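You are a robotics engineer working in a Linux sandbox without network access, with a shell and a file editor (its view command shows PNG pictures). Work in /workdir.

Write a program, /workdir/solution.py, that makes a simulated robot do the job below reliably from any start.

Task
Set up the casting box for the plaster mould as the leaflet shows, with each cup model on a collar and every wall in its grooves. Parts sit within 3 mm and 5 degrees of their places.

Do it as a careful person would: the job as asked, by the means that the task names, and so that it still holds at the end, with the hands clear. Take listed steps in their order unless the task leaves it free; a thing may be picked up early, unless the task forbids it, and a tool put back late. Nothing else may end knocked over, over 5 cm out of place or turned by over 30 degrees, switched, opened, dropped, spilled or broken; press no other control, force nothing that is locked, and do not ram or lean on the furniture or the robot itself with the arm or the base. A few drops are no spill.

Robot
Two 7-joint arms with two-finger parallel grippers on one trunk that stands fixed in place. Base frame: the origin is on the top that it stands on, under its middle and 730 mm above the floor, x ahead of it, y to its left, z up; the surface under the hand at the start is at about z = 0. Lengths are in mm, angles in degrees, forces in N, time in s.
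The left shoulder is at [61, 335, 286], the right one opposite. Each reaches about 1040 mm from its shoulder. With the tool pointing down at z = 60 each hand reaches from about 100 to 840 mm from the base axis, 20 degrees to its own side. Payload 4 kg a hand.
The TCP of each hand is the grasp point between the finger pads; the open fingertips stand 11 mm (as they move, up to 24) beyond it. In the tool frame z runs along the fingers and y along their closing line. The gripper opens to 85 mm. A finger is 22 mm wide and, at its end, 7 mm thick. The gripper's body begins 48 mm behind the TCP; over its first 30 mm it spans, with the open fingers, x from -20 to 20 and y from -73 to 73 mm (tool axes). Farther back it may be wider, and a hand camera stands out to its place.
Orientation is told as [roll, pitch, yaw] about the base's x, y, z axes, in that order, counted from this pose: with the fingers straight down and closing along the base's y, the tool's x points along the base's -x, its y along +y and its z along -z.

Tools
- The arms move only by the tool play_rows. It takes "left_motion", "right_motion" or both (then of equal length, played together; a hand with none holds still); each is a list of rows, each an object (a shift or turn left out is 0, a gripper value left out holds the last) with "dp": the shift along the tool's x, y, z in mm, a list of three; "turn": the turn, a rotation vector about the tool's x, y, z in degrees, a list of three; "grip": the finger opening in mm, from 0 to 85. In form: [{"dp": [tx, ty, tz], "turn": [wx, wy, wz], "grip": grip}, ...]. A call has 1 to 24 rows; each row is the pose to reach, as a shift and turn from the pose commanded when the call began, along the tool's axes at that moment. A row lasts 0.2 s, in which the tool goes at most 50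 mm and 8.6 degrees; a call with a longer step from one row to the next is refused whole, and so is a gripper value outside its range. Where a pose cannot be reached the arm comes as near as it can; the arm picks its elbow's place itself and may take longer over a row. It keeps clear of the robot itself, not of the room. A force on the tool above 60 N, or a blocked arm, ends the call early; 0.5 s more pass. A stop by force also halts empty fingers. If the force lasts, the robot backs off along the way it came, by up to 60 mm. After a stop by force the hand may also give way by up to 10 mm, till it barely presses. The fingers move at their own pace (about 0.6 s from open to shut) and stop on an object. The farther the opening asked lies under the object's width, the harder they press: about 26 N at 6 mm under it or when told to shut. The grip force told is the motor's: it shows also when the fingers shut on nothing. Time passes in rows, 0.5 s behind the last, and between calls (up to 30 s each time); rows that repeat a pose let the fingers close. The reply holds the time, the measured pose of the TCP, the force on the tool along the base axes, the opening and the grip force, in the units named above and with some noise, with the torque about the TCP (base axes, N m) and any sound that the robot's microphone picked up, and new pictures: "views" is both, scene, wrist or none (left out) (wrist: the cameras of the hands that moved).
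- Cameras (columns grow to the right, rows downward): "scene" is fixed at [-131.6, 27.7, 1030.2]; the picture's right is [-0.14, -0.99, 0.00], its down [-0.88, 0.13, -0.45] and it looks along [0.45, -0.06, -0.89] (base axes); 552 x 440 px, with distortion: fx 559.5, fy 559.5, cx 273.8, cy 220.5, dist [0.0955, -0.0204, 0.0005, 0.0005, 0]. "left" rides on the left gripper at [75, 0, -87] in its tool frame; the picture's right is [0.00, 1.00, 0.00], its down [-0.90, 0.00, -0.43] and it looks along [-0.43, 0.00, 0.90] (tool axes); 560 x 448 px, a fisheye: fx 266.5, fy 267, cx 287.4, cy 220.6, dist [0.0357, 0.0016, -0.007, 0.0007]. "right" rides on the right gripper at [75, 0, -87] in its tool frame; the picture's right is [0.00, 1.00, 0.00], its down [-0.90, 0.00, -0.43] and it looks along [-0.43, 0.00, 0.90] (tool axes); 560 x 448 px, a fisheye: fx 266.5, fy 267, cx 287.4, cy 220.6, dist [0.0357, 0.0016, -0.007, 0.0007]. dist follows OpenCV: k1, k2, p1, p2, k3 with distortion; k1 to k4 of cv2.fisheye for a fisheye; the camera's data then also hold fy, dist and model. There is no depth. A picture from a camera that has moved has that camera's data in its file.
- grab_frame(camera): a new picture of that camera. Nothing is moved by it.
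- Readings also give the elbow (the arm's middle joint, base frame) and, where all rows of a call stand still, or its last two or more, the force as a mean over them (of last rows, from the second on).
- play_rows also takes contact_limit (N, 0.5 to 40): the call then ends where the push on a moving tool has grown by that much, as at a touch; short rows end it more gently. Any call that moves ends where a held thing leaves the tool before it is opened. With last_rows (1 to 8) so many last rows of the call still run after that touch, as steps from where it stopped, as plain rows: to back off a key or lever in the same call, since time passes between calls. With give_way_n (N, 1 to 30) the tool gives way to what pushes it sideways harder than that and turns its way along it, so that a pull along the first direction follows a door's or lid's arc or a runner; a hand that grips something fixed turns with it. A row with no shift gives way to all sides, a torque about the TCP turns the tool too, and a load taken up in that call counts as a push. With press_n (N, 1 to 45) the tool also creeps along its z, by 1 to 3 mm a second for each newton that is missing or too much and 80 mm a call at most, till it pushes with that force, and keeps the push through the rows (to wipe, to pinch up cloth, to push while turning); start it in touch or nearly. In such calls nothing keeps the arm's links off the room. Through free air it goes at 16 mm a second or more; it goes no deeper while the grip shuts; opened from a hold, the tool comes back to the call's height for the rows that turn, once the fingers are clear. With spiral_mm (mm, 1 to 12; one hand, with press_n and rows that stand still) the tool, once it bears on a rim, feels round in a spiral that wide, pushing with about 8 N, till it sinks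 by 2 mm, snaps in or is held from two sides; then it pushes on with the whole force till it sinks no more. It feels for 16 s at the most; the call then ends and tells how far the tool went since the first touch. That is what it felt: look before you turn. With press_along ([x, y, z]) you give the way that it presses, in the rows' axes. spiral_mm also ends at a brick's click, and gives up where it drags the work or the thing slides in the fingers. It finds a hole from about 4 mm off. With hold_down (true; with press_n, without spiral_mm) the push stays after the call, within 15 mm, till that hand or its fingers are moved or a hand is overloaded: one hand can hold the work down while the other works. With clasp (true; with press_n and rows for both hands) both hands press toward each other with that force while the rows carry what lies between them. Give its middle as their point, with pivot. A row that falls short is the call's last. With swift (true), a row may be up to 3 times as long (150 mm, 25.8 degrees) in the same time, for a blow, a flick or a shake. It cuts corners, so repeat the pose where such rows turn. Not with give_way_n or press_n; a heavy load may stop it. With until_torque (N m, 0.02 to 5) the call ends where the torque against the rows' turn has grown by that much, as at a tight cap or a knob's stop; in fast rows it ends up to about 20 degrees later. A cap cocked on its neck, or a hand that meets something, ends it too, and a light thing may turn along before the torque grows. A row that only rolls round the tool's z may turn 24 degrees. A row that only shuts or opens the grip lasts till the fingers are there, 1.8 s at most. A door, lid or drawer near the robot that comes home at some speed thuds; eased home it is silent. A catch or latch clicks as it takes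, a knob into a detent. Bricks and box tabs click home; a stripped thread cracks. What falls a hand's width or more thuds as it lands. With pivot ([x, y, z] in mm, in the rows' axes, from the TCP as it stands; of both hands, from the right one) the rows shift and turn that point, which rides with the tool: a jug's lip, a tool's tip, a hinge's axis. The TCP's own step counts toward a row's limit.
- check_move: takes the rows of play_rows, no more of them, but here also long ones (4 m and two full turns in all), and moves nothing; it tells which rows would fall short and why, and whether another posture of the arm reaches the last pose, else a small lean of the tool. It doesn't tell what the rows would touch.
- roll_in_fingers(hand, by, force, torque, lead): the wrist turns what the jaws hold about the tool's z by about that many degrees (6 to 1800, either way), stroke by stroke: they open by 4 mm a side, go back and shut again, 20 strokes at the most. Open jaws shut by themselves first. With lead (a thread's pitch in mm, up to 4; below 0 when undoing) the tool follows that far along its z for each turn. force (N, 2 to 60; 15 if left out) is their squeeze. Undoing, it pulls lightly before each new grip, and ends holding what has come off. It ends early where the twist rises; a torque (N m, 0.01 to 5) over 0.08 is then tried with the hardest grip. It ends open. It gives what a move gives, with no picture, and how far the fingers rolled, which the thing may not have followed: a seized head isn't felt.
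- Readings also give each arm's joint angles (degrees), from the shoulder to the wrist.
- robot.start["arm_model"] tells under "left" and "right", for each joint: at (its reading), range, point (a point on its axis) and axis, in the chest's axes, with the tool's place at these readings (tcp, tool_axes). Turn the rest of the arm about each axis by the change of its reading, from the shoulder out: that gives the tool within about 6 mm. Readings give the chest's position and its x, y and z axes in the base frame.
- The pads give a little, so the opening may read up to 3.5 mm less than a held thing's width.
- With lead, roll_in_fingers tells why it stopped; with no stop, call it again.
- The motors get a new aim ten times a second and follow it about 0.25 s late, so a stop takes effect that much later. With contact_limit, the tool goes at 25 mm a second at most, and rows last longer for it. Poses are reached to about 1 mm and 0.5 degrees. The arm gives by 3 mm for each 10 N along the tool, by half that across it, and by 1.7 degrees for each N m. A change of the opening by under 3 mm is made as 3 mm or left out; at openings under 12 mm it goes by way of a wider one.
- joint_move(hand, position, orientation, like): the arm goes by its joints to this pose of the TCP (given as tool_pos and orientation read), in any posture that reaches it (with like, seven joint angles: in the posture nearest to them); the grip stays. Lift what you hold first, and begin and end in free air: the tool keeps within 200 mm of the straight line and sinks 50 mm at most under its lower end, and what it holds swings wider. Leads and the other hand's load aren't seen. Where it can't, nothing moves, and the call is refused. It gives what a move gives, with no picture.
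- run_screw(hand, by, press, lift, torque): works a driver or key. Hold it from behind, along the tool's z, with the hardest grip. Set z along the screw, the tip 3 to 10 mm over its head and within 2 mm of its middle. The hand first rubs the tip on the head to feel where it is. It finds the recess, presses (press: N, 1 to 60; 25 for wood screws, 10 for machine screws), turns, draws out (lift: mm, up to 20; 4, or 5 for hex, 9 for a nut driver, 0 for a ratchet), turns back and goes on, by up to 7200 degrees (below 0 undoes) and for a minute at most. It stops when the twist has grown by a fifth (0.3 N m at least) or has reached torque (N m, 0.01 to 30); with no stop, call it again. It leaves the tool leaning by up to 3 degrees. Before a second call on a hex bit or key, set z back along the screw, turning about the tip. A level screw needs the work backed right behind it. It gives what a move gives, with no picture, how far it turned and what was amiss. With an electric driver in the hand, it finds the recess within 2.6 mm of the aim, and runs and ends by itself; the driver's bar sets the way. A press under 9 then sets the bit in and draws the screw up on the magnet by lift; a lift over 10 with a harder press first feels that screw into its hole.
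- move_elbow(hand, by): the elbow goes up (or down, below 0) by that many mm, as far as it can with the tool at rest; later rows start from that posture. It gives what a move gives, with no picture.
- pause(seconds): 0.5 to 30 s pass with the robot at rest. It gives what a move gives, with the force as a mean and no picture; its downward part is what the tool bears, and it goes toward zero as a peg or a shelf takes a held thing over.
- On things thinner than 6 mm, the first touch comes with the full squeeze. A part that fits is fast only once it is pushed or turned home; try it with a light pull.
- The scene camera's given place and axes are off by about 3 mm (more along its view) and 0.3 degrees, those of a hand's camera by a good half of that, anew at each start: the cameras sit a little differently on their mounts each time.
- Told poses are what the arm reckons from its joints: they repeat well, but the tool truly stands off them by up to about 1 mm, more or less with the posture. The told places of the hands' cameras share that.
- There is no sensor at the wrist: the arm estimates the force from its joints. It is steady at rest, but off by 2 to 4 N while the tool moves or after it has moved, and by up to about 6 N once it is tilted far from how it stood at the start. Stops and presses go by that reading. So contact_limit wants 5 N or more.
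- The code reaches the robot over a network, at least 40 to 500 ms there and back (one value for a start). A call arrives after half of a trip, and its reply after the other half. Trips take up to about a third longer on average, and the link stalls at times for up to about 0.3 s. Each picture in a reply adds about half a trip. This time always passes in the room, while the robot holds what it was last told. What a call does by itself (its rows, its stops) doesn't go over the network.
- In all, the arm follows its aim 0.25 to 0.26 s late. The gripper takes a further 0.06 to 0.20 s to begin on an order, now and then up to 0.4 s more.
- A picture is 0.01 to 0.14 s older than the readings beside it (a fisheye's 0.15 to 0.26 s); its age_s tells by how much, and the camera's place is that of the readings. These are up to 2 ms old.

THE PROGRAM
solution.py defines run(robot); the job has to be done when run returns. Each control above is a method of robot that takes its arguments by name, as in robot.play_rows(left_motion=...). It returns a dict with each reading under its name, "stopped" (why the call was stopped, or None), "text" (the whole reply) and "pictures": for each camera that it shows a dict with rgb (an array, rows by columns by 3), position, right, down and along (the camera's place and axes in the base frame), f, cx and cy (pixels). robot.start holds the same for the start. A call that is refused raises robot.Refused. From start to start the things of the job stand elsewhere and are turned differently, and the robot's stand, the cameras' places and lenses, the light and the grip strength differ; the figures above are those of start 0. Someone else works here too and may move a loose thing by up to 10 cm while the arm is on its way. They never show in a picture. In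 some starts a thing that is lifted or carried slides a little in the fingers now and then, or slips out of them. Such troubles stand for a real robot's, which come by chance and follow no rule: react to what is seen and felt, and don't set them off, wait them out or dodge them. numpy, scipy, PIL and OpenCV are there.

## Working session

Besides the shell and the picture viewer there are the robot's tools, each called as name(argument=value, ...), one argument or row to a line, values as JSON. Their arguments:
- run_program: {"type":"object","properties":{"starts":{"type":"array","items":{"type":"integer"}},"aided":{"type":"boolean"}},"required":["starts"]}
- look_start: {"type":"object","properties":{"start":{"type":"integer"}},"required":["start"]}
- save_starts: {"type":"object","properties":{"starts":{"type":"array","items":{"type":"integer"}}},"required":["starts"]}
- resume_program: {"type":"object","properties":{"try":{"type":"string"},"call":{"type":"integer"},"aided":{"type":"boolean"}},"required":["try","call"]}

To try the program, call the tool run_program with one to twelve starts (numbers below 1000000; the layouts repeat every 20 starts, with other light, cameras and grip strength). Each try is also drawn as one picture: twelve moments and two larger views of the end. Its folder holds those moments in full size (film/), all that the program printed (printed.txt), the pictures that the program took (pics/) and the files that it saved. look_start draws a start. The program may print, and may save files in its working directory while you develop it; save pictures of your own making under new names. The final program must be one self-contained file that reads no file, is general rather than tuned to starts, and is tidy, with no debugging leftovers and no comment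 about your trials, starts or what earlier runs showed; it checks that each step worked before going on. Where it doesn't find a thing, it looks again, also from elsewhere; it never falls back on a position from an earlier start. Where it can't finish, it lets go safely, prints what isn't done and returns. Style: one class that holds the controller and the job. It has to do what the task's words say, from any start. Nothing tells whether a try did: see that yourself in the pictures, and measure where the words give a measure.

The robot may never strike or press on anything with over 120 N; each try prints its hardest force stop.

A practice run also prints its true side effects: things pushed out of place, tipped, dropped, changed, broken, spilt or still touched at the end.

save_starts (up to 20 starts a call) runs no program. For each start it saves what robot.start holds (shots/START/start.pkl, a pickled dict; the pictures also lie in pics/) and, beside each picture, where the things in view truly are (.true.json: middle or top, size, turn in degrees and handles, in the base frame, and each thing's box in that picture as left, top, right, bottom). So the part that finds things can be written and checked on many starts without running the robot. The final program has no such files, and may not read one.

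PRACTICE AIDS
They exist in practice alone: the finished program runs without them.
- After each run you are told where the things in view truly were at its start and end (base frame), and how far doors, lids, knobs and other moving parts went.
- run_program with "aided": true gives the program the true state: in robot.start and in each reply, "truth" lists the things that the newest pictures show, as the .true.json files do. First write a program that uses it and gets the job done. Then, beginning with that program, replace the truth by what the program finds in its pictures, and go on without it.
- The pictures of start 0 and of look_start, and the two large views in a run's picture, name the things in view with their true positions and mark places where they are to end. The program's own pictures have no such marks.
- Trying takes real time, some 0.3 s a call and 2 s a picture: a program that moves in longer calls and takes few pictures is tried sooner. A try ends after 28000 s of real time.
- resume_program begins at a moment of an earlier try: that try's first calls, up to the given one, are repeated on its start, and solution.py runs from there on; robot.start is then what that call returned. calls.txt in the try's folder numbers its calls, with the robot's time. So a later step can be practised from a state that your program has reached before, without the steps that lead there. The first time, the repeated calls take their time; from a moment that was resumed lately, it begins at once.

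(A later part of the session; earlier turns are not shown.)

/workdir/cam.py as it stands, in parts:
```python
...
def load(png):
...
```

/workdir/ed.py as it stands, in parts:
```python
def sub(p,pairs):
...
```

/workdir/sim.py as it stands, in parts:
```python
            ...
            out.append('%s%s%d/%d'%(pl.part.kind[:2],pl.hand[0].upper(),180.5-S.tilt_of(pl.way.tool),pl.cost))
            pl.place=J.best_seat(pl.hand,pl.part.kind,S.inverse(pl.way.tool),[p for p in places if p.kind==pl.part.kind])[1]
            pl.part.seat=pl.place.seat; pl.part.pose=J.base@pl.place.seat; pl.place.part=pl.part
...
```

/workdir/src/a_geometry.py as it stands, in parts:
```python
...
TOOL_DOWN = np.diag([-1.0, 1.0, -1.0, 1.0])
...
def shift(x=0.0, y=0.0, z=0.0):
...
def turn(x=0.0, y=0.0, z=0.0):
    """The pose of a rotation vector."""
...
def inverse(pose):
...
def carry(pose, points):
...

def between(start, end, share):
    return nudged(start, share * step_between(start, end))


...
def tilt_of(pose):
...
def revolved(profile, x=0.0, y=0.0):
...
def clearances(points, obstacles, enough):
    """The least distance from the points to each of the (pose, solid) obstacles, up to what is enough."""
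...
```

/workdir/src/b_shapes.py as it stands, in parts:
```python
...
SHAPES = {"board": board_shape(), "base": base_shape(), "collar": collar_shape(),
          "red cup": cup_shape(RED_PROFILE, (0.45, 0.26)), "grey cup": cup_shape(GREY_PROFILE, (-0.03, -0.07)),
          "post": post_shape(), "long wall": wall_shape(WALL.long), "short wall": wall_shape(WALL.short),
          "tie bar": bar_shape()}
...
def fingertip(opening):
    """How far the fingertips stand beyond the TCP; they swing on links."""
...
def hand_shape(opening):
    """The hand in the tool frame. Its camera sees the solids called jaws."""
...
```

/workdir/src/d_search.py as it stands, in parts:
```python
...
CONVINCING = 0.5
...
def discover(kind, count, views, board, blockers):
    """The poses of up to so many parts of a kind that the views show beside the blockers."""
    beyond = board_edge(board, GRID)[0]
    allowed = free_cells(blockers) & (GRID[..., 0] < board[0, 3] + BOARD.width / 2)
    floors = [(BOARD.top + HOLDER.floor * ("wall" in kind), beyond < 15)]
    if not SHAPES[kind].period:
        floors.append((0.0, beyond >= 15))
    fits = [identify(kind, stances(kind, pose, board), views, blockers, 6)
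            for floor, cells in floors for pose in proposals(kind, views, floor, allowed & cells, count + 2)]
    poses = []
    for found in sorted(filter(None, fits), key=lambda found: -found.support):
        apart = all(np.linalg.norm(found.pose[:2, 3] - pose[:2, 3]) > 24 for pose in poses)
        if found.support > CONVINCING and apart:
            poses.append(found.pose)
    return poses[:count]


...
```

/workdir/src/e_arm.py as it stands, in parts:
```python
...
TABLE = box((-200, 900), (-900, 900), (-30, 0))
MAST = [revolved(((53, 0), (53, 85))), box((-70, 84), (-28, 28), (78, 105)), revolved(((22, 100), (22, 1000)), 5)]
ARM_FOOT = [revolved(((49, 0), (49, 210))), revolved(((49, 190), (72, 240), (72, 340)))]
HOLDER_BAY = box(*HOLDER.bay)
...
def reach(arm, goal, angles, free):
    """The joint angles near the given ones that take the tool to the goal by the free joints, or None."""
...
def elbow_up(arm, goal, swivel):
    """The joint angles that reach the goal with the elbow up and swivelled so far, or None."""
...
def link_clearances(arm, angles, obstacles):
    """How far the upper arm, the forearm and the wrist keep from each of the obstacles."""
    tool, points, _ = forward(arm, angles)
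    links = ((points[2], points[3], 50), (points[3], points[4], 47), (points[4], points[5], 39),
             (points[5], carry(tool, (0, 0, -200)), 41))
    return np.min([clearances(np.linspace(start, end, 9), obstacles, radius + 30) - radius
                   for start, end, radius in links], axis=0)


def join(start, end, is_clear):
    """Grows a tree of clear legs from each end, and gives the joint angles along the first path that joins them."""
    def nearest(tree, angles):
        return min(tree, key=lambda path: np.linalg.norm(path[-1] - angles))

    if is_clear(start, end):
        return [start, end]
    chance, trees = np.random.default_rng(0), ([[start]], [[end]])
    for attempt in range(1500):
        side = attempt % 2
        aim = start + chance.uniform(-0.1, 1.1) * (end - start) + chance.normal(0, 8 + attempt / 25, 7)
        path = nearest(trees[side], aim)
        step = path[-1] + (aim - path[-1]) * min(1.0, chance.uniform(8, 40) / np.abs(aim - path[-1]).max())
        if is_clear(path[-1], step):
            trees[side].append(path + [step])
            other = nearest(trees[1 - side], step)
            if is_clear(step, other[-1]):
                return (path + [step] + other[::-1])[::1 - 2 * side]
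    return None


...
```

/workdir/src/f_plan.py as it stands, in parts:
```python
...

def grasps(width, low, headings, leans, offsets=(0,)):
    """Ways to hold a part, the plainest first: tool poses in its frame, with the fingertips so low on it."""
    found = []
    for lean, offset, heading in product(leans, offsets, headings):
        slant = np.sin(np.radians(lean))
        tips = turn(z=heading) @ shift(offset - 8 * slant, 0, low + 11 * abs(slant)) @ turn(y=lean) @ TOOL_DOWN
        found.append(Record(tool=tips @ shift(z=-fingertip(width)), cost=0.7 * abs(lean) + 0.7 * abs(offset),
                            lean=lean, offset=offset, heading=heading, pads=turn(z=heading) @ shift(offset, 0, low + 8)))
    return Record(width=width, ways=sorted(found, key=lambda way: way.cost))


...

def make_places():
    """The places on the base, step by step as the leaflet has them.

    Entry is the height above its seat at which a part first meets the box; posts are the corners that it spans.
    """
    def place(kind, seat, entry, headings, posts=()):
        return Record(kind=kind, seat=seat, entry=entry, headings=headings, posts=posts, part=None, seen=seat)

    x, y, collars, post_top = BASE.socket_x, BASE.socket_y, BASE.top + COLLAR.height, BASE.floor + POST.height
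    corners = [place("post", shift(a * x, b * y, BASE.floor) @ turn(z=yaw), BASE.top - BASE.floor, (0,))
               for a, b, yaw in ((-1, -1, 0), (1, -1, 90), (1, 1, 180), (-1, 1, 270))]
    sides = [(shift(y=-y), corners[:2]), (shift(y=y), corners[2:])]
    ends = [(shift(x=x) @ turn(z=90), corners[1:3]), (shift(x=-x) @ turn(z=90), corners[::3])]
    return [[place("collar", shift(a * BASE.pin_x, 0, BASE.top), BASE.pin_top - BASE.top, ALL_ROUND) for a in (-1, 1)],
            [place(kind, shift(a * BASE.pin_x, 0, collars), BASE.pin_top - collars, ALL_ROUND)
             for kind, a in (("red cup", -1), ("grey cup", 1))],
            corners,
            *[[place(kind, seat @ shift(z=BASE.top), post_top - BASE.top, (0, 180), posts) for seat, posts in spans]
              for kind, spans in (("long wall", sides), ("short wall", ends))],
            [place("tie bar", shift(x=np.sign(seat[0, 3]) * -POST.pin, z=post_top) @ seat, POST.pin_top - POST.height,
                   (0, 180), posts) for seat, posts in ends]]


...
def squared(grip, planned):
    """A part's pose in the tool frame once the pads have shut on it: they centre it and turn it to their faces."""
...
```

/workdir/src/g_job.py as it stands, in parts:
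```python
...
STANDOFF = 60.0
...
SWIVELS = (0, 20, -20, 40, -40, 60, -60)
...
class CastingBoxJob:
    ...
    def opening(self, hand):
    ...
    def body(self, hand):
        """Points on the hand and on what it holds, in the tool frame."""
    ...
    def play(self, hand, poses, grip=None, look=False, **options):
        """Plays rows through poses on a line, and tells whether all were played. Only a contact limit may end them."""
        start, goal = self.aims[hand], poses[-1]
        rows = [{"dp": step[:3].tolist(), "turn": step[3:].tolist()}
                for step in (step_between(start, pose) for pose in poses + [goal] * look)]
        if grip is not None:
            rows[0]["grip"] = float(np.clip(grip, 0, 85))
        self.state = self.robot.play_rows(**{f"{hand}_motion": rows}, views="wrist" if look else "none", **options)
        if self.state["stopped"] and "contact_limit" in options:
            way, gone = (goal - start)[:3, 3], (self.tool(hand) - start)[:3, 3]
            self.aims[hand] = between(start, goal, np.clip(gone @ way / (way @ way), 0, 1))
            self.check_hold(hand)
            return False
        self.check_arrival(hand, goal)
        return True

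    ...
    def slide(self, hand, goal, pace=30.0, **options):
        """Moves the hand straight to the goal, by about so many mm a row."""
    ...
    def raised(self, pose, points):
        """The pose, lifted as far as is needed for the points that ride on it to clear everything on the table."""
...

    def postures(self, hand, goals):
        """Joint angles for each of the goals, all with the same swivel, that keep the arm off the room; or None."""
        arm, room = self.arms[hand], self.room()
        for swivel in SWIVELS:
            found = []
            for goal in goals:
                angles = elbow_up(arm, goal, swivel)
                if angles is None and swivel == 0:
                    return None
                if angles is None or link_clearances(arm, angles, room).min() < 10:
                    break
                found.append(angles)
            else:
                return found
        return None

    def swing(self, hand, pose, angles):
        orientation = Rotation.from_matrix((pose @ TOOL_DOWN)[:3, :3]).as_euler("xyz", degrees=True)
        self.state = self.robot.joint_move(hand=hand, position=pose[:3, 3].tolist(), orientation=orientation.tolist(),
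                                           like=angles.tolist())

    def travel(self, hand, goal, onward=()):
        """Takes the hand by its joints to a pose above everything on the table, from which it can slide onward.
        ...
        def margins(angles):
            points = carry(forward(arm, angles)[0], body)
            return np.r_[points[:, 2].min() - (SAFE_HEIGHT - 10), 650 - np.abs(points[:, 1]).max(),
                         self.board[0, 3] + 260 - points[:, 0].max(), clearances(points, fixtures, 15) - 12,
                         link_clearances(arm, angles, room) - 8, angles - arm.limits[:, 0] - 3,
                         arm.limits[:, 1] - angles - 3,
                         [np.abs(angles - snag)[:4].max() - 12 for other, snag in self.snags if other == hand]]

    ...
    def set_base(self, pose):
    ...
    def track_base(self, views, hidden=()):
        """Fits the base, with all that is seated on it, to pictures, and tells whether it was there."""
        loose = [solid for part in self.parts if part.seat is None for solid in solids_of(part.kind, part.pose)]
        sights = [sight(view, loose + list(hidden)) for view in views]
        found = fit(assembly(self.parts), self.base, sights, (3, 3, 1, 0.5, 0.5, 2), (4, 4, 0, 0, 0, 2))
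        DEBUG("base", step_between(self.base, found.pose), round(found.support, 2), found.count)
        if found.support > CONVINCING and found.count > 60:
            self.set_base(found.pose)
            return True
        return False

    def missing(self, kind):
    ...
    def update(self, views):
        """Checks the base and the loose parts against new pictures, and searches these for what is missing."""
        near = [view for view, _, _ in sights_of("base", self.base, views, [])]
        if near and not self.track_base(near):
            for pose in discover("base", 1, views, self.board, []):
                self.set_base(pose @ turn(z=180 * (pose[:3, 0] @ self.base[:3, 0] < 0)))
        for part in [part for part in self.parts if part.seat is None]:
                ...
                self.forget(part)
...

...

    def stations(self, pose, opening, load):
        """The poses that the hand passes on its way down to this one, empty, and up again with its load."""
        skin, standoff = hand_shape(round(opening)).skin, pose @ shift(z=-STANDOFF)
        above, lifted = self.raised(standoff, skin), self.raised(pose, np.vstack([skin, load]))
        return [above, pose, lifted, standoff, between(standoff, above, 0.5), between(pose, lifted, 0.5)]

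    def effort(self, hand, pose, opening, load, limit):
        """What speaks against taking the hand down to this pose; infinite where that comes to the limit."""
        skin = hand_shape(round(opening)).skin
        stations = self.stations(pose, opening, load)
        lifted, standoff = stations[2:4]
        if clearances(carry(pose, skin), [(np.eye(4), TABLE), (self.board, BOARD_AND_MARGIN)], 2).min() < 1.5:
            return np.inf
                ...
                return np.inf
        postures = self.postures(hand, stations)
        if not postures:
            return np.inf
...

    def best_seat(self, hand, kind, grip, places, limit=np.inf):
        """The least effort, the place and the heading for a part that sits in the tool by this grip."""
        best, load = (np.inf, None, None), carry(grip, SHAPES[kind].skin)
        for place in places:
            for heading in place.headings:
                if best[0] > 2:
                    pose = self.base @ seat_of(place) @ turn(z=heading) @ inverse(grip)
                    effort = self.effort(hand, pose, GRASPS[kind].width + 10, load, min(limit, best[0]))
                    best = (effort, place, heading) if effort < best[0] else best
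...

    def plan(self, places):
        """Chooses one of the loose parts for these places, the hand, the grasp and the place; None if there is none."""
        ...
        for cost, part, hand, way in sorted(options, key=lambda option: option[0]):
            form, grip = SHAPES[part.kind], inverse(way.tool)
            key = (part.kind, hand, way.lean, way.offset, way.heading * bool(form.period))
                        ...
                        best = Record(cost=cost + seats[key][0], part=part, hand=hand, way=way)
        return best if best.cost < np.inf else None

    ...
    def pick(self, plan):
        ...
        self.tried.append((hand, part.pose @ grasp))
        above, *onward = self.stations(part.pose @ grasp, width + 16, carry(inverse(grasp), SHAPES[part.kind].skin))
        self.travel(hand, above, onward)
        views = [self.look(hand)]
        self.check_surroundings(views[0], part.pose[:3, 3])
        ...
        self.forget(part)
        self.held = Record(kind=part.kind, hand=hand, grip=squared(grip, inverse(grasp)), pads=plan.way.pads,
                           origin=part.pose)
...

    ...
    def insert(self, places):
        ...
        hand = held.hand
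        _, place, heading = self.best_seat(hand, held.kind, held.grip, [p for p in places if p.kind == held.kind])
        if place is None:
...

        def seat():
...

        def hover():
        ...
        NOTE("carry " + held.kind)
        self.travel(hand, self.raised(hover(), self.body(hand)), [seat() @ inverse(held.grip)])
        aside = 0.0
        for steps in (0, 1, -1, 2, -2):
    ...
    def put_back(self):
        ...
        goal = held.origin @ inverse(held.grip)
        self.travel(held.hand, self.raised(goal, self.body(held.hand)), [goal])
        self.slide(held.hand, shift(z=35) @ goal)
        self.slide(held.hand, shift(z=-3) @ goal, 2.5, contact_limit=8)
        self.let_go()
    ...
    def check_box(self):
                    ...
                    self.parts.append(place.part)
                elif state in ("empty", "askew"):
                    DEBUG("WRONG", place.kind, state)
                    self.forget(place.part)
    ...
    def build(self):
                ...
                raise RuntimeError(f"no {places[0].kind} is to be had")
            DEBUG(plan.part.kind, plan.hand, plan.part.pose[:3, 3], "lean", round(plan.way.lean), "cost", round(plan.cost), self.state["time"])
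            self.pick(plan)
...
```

```bash
cd /workdir; rm -rf runs/019* runs/020*; python - <<'E'
from ed import sub
sub('e_arm.py',[
("ARM_FOOT = [revolved(((49, 0), (49, 210))), revolved(((49, 190), (72, 240), (72, 340)))]","ARM_FOOT = [revolved(((61, 0), (61, 210))), revolved(((61, 200), (72, 240), (72, 340)))]"),
('''    links = ((points[2], points[3], 50), (points[3], points[4], 47), (points[4], points[5], 39),
             (points[5], carry(tool, (0, 0, -200)), 41))
    return np.min([clearances(np.linspace(start, end, 9), obstacles, radius + 30) - radius
                   for start, end, radius in links], axis=0)
''','''    links = ((np.linspace(points[2], points[3], 6), 57), (np.linspace(points[3], points[5], 14), 47),
             (np.linspace(points[5], carry(tool, (0, 0, -200)), 6), 49))
    return np.min([clearances(line, obstacles, radius + 30) - radius for line, radius in links], axis=0)


def can_slide(arm, angles, path, obstacles):
    """Whether the arm keeps off the obstacles while its tool slides along a path, with the least joint motion."""
    for start, end in zip(path[:1] + path, path):
        for share in np.linspace(0, 1, int(np.linalg.norm((end - start)[:3, 3]) / 35) + 2)[1:]:
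            angles = reach(arm, between(start, end, share), angles, list(range(7)))
            if angles is None or link_clearances(arm, angles, obstacles).min() < 8:
                return None
            yield angles
''')])
sub('e_arm.py',[(("def can_slide(","def join("),'''def follow(arm, angles, path, obstacles):
    """The joint angles while the tool slides along a path; None where a link would come close to an obstacle."""
    passed = [angles]
    for start, end in zip(path[:1] + path, path):
        for share in np.linspace(0, 1, int(np.linalg.norm((end - start)[:3, 3]) / 35) + 2)[1:]:
            passed.append(reach(arm, between(start, end, share), passed[-1], list(range(7))))
            if passed[-1] is None or link_clearances(arm, passed[-1], obstacles).min() < 8:
                return None
    return passed


''')])
sub('f_plan.py',[(("def grasps(","def make_places("),'''def grasps(width, low, headings, leans, offsets=(0,), rolls=(0,)):
    """Ways to hold a part, the plainest first, with the fingertips so low on it.

    Each has the tool's pose in the part's frame and the part's grip in the tool's frame. The hand leans in the plane
    of its pads; where it also rolls across that plane, the shutting pads turn the part along.
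    """
    found = []
    for lean, offset, heading, roll in product(leans, offsets, headings, rolls):
        slant, lift = np.sin(np.radians(lean)), (width / 2 + 10) * abs(np.sin(np.radians(roll)))
        pads = turn(z=heading) @ shift(offset, 0, low + 8)
        tool = shift(-8 * slant, 0, 11 * abs(slant) - 8 + lift) @ turn(y=lean) @ TOOL_DOWN @ shift(z=-fingertip(width))
        found.append(Record(tool=pads @ shift(z=-4) @ turn(x=roll) @ shift(z=4) @ tool, grip=inverse(pads @ tool),
                            pads=pads, cost=0.7 * abs(lean) + 0.7 * abs(offset) + 3 * abs(roll),
                            style=(lean, offset, heading * (len(headings) <= 4))))
    return Record(width=width, ways=sorted(found, key=lambda way: way.cost))


ALL_ROUND = range(0, 360, 15)
LEANS = (0, 15, -15, 25, -25, 35, -35, 45)
STEEP_LEANS = LEANS + (-45, 55, -55, 65, -65, 72)
GRASPS = {"collar": grasps(56, 3, ALL_ROUND, STEEP_LEANS), "red cup": grasps(48, 5, ALL_ROUND, STEEP_LEANS),
          "grey cup": grasps(48, 5, ALL_ROUND, STEEP_LEANS), "post": grasps(26, 64, (0, 90, 180, 270), LEANS),
          "long wall": grasps(6, 54, (0, 180), LEANS), "short wall": grasps(6, 54, (0, 180), LEANS),
          "tie bar": grasps(16, 2.5, (0, 180), LEANS + (-45,), (0, 15, -15, 30, -30), (0, 6, -6, 12, -12))}


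''')])
sub('g_job.py',[
(("    def postures(","    def swing("),'''    def postures(self, hand, path):
        """The joint angles along a path of slides, with the least swivel that keeps the arm off the room; or None."""
        arm, room = self.arms[hand], self.room()
        for swivel in SWIVELS:
            angles = elbow_up(arm, path[0], swivel)
            if angles is None and swivel == 0:
                break
            if angles is not None and (passed := follow(arm, angles, path, room)):
                return passed
        return None

    def rehearse(self, hand, path, opening):
        """Makes sure that the robot would not keep the hand from sliding along a path."""
        rows = [{**row_of(self.aims[hand], pose), "grip": opening} for pose in path]
        if "fall short" in self.robot.check_move(**{f"{hand}_motion": rows})["text"]:
            raise RuntimeError(f"the way of the {hand} hand is barred")

'''),
("link_clearances(arm, angles, room) - 8,","link_clearances(arm, angles, room) - 7,"),
('''        rows = [{"dp": step[:3].tolist(), "turn": step[3:].tolist()}
                for step in (step_between(start, pose) for pose in poses + [goal] * look)]
''','''        rows = [row_of(start, pose) for pose in poses + [goal] * look]
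'''),
(("    def stations(","        if clearances(carry(pose, skin), [(np.eye(4), TABLE)"),'''    def stations(self, pose, opening, load):
        """The poses that the hand passes on its way down to this one, empty, and up again with its load."""
        skin, standoff = hand_shape(round(opening)).skin, pose @ shift(z=-STANDOFF)
        return [self.raised(standoff, skin), standoff, pose, self.raised(pose, np.vstack([skin, load]))]

    def effort(self, hand, pose, opening, load, limit, picking):
        """What speaks against picking up or setting down a load at this pose; infinite beyond the limit."""
        skin = hand_shape(round(opening)).skin
        _, standoff, _, lifted = stations = self.stations(pose, opening, load)
'''),
("        postures = self.postures(hand, stations)\n","        postures = self.postures(hand, stations if picking else stations[::-1])\n"),
("load, min(limit, best[0]))","load, min(limit, best[0]), False)"),
(("            form, grip = SHAPES[part.kind], inverse(way.tool)","        return best if best.cost"),'''            key = (part.kind, hand, way.style)
            if cost + seats.get(key, 0) < best.cost - 3:
                cost += self.effort(hand, part.pose @ way.tool, GRASPS[part.kind].width + 16,
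                                    carry(way.grip, SHAPES[part.kind].skin), best.cost - cost, True)
                if cost < best.cost - 3:
                    if key not in seats:
                        seats[key] = self.best_seat(hand, part.kind, way.grip, places)[0]
                    if cost + seats[key] < best.cost:
                        best = Record(cost=cost + seats[key], part=part, hand=hand, way=way)
'''),
('''        for place in places:
            for heading in place.headings:
                if best[0] > 2:''','''        for place in places:
            for heading in place.headings:
                if place.kind == kind and best[0] > 2:'''),
("self.best_seat(hand, held.kind, held.grip, [p for p in places if p.kind == held.kind])","self.best_seat(hand, held.kind, held.grip, places)"),
('''        above, *onward = self.stations(part.pose @ grasp, width + 16, carry(inverse(grasp), SHAPES[part.kind].skin))
        self.travel(hand, above, onward)
''','''        above, *onward = self.stations(part.pose @ grasp, width + 16, carry(plan.way.grip, SHAPES[part.kind].skin))
        self.travel(hand, above, onward)
        self.rehearse(hand, onward, width + 16)
'''),
("squared(grip, inverse(grasp))","squared(grip, plan.way.grip)"),
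('''        self.travel(hand, self.raised(hover(), self.body(hand)), [seat() @ inverse(held.grip)])
''','''        onward = self.stations(seat() @ inverse(held.grip), self.opening(hand) + 10, self.body(hand))[2::-1]
        self.travel(hand, self.raised(hover(), self.body(hand)), onward)
        self.rehearse(hand, onward, self.opening(hand))
'''),
('''        self.travel(held.hand, self.raised(goal, self.body(held.hand)), [goal])
        self.slide(held.hand, shift(z=35) @ goal)
''','''        if np.linalg.norm((goal - self.aims[held.hand])[:2, 3]) > 10 or self.aims[held.hand][2, 3] > goal[2, 3] + 35:
            self.travel(held.hand, self.raised(goal, self.body(held.hand)), [goal])
            self.slide(held.hand, shift(z=35) @ goal)
'''),
('''"lean", round(plan.way.lean)''','''plan.way.style, round(180 - tilt_of(plan.part.pose @ plan.way.tool))'''),
('''                elif state in ("empty", "askew"):
''','''                elif state in ("empty", "askew") and place.part:
'''),
('''        if near and not self.track_base(near):''','''        if near and self.track_base(near) is False:'''),
('''        if found.support > CONVINCING and found.count > 60:
            self.set_base(found.pose)
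            return True
        return False
''','''        if found.count < 80:
            return None
        if found.support > CONVINCING:
            self.set_base(found.pose)
        return bool(found.support > CONVINCING)
'''),
("to pictures, and tells whether it was there.","to pictures, and tells whether it is there; None if hidden."),
])
sub('a_geometry.py',[("def between(",'''def row_of(start, end):
    step = step_between(start, end)
    return {"dp": step[:3].tolist(), "turn": step[3:].tolist()}


def between(''')])
sub('d_search.py',[
('''    if not SHAPES[kind].period:
        floors.append((0.0, beyond >= 15))''','''    if kind != "base" and "wall" not in kind:
        floors.append((0.0, beyond >= 15))'''),
])
s=open('sim.py').read().replace("S.inverse(pl.way.tool),[p for p in places if p.kind==pl.part.kind]","pl.way.grip,places"); open('sim.py','w').write(s)
E
(python sim.py 0 1 2 3 4 5 6 7 8 9 > /tmp/s1.txt &  python sim.py 10 11 12 13 14 15 16 17 18 19 > /tmp/s2.txt; wait); cat /tmp/s1.txt /tmp/s2.txt
```

```text
0 coR15/44 coR35/51 grR0/19 reR15/29 poR0/9 poR0/10 poR15/20 poR15/19 loL0/9 loL0/9 shL0/10 shL15/24 tiL0/18 tiR0/26 39
1 coR15/35 coR15/62 grR0/18 reR35/44 poR0/9 poR0/9 poR15/20 poR15/19 loL0/9 loL0/9 shL0/10 shL15/24 tiL0/18 tiR0/18 31
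2 coR0/24 coR35/47 grR0/24 reR25/36 poR0/10 poR0/9 poR0/21 poR15/20 loL0/9 loL0/9 shL0/12 shL25/36 tiR0/18 tiL25/36 38
3 coR0/21 coR35/70 grR0/22 reR35/50 poR0/14 poR0/14 poR25/29 poR15/20 loL0/9 loL0/13 shL0/14 shL15/23 tiL0/18 tiR0/30 28
4 coR0/29 coR35/47 grR0/18 reR15/36 poR0/9 poR0/9 poR15/21 poR15/19 loL0/9 loL0/9 shL0/13 shL25/41 tiL0/18 tiR0/24 27
5 coR0/31 coR15/59 grR0/18 reR35/44 poR0/9 poR0/9 poR15/21 poR15/22 loL0/9 loL0/9 shL0/12 shL25/37 tiL0/18 tiR0/28 29
6 coR0/25 coR25/41 grR15/30 reR45/92 poR0/9 poR0/10 poR15/22 poR15/19 loL0/9 loL0/10 shL15/28 shL35/66 tiR0/18 tiL0/18 33
7 coR15/35 coR25/42 grR0/18 reR15/29 poR0/9 poR0/9 poR15/20 poR15/20 loL0/9 loL0/9 shL0/10 shL15/24 tiL0/18 tiR0/21 37
8 coR15/33 coR0/33 grR0/18 reR25/43 poR0/9 poR0/9 poR15/19 poR15/20 loL0/9 loL0/9 shL0/12 shL25/36 tiR0/18 tiL0/18 26
9 coR0/35 coR25/42 grR0/23 reR35/44 poR0/9 poR0/9 poR15/20 poR15/19 loL0/9 loL0/9 shL0/12 shL25/37 tiR0/18 tiL0/18 38
10 coR0/21 coR25/40 grR0/22 reR35/45 poR0/9 poR0/9 poR15/19 poR15/19 loL0/9 loL0/9 shL0/12 shL25/37 tiR0/18 tiL0/18 39
11 coR15/32 coR35/54 grR0/18 reR35/52 poR0/9 poR0/9 poR15/21 poR15/20 loL0/9 loL0/10 shL0/12 shL25/40 tiL15/50 tiR12/79 44
12 coR15/33 coR15/42 grR0/19 reR35/44 poR0/9 poR0/9 poR15/20 poR15/22 loL0/9 loL0/9 shL0/13 shL25/37 tiL25/37 tiR6/54 33
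13 coR0/26 coR15/32 grR0/27 reR25/42 poR0/9 poR0/9 poR0/21 poR15/19 loL0/9 loL0/9 shL0/12 shL25/36 tiL0/18 tiR0/28 34
14 coR0/21 coR15/37 reR15/29 grR0/32 poR0/9 poR0/9 poR0/21 poR0/21 loL0/9 loL0/9 shL0/10 shL15/24 tiL0/18 tiL0/18 26
15 coR0/29 coR35/47 grR0/18 reR65/87 poR0/9 poR0/10 poR15/20 poR15/23 loL0/9 loL0/12 shL15/28 shL35/66 tiR0/18 tiL0/18 29
16 coR15/38 coR15/38 grR0/22 reR15/29 poR0/9 poR0/9 poR15/24 poR15/20 loL0/9 loL0/9 shL0/9 shL0/16 tiL0/18 tiR0/18 42
17 coR15/41 coR25/45 grR0/19 reR45/56 poR0/9 poR0/9 poR0/21 poR15/19 loL0/9 loL0/9 shL0/11 shL15/28 tiL0/18 tiR15/50 37
18 coR0/29 coR45/54 grR0/18 reR0/25 poR0/9 poR0/9 poR15/20 poR15/19 loL0/9 loL0/9 shL0/13 shL25/42 tiR0/18 tiL0/18 29
19 coR0/34 coR35/53 grR0/28 reR25/44 poR0/9 poR0/9 poR15/20 poR15/21 loL0/9 loL0/10 shL0/12 shL25/37 tiL25/36 tiR19/79 34
```

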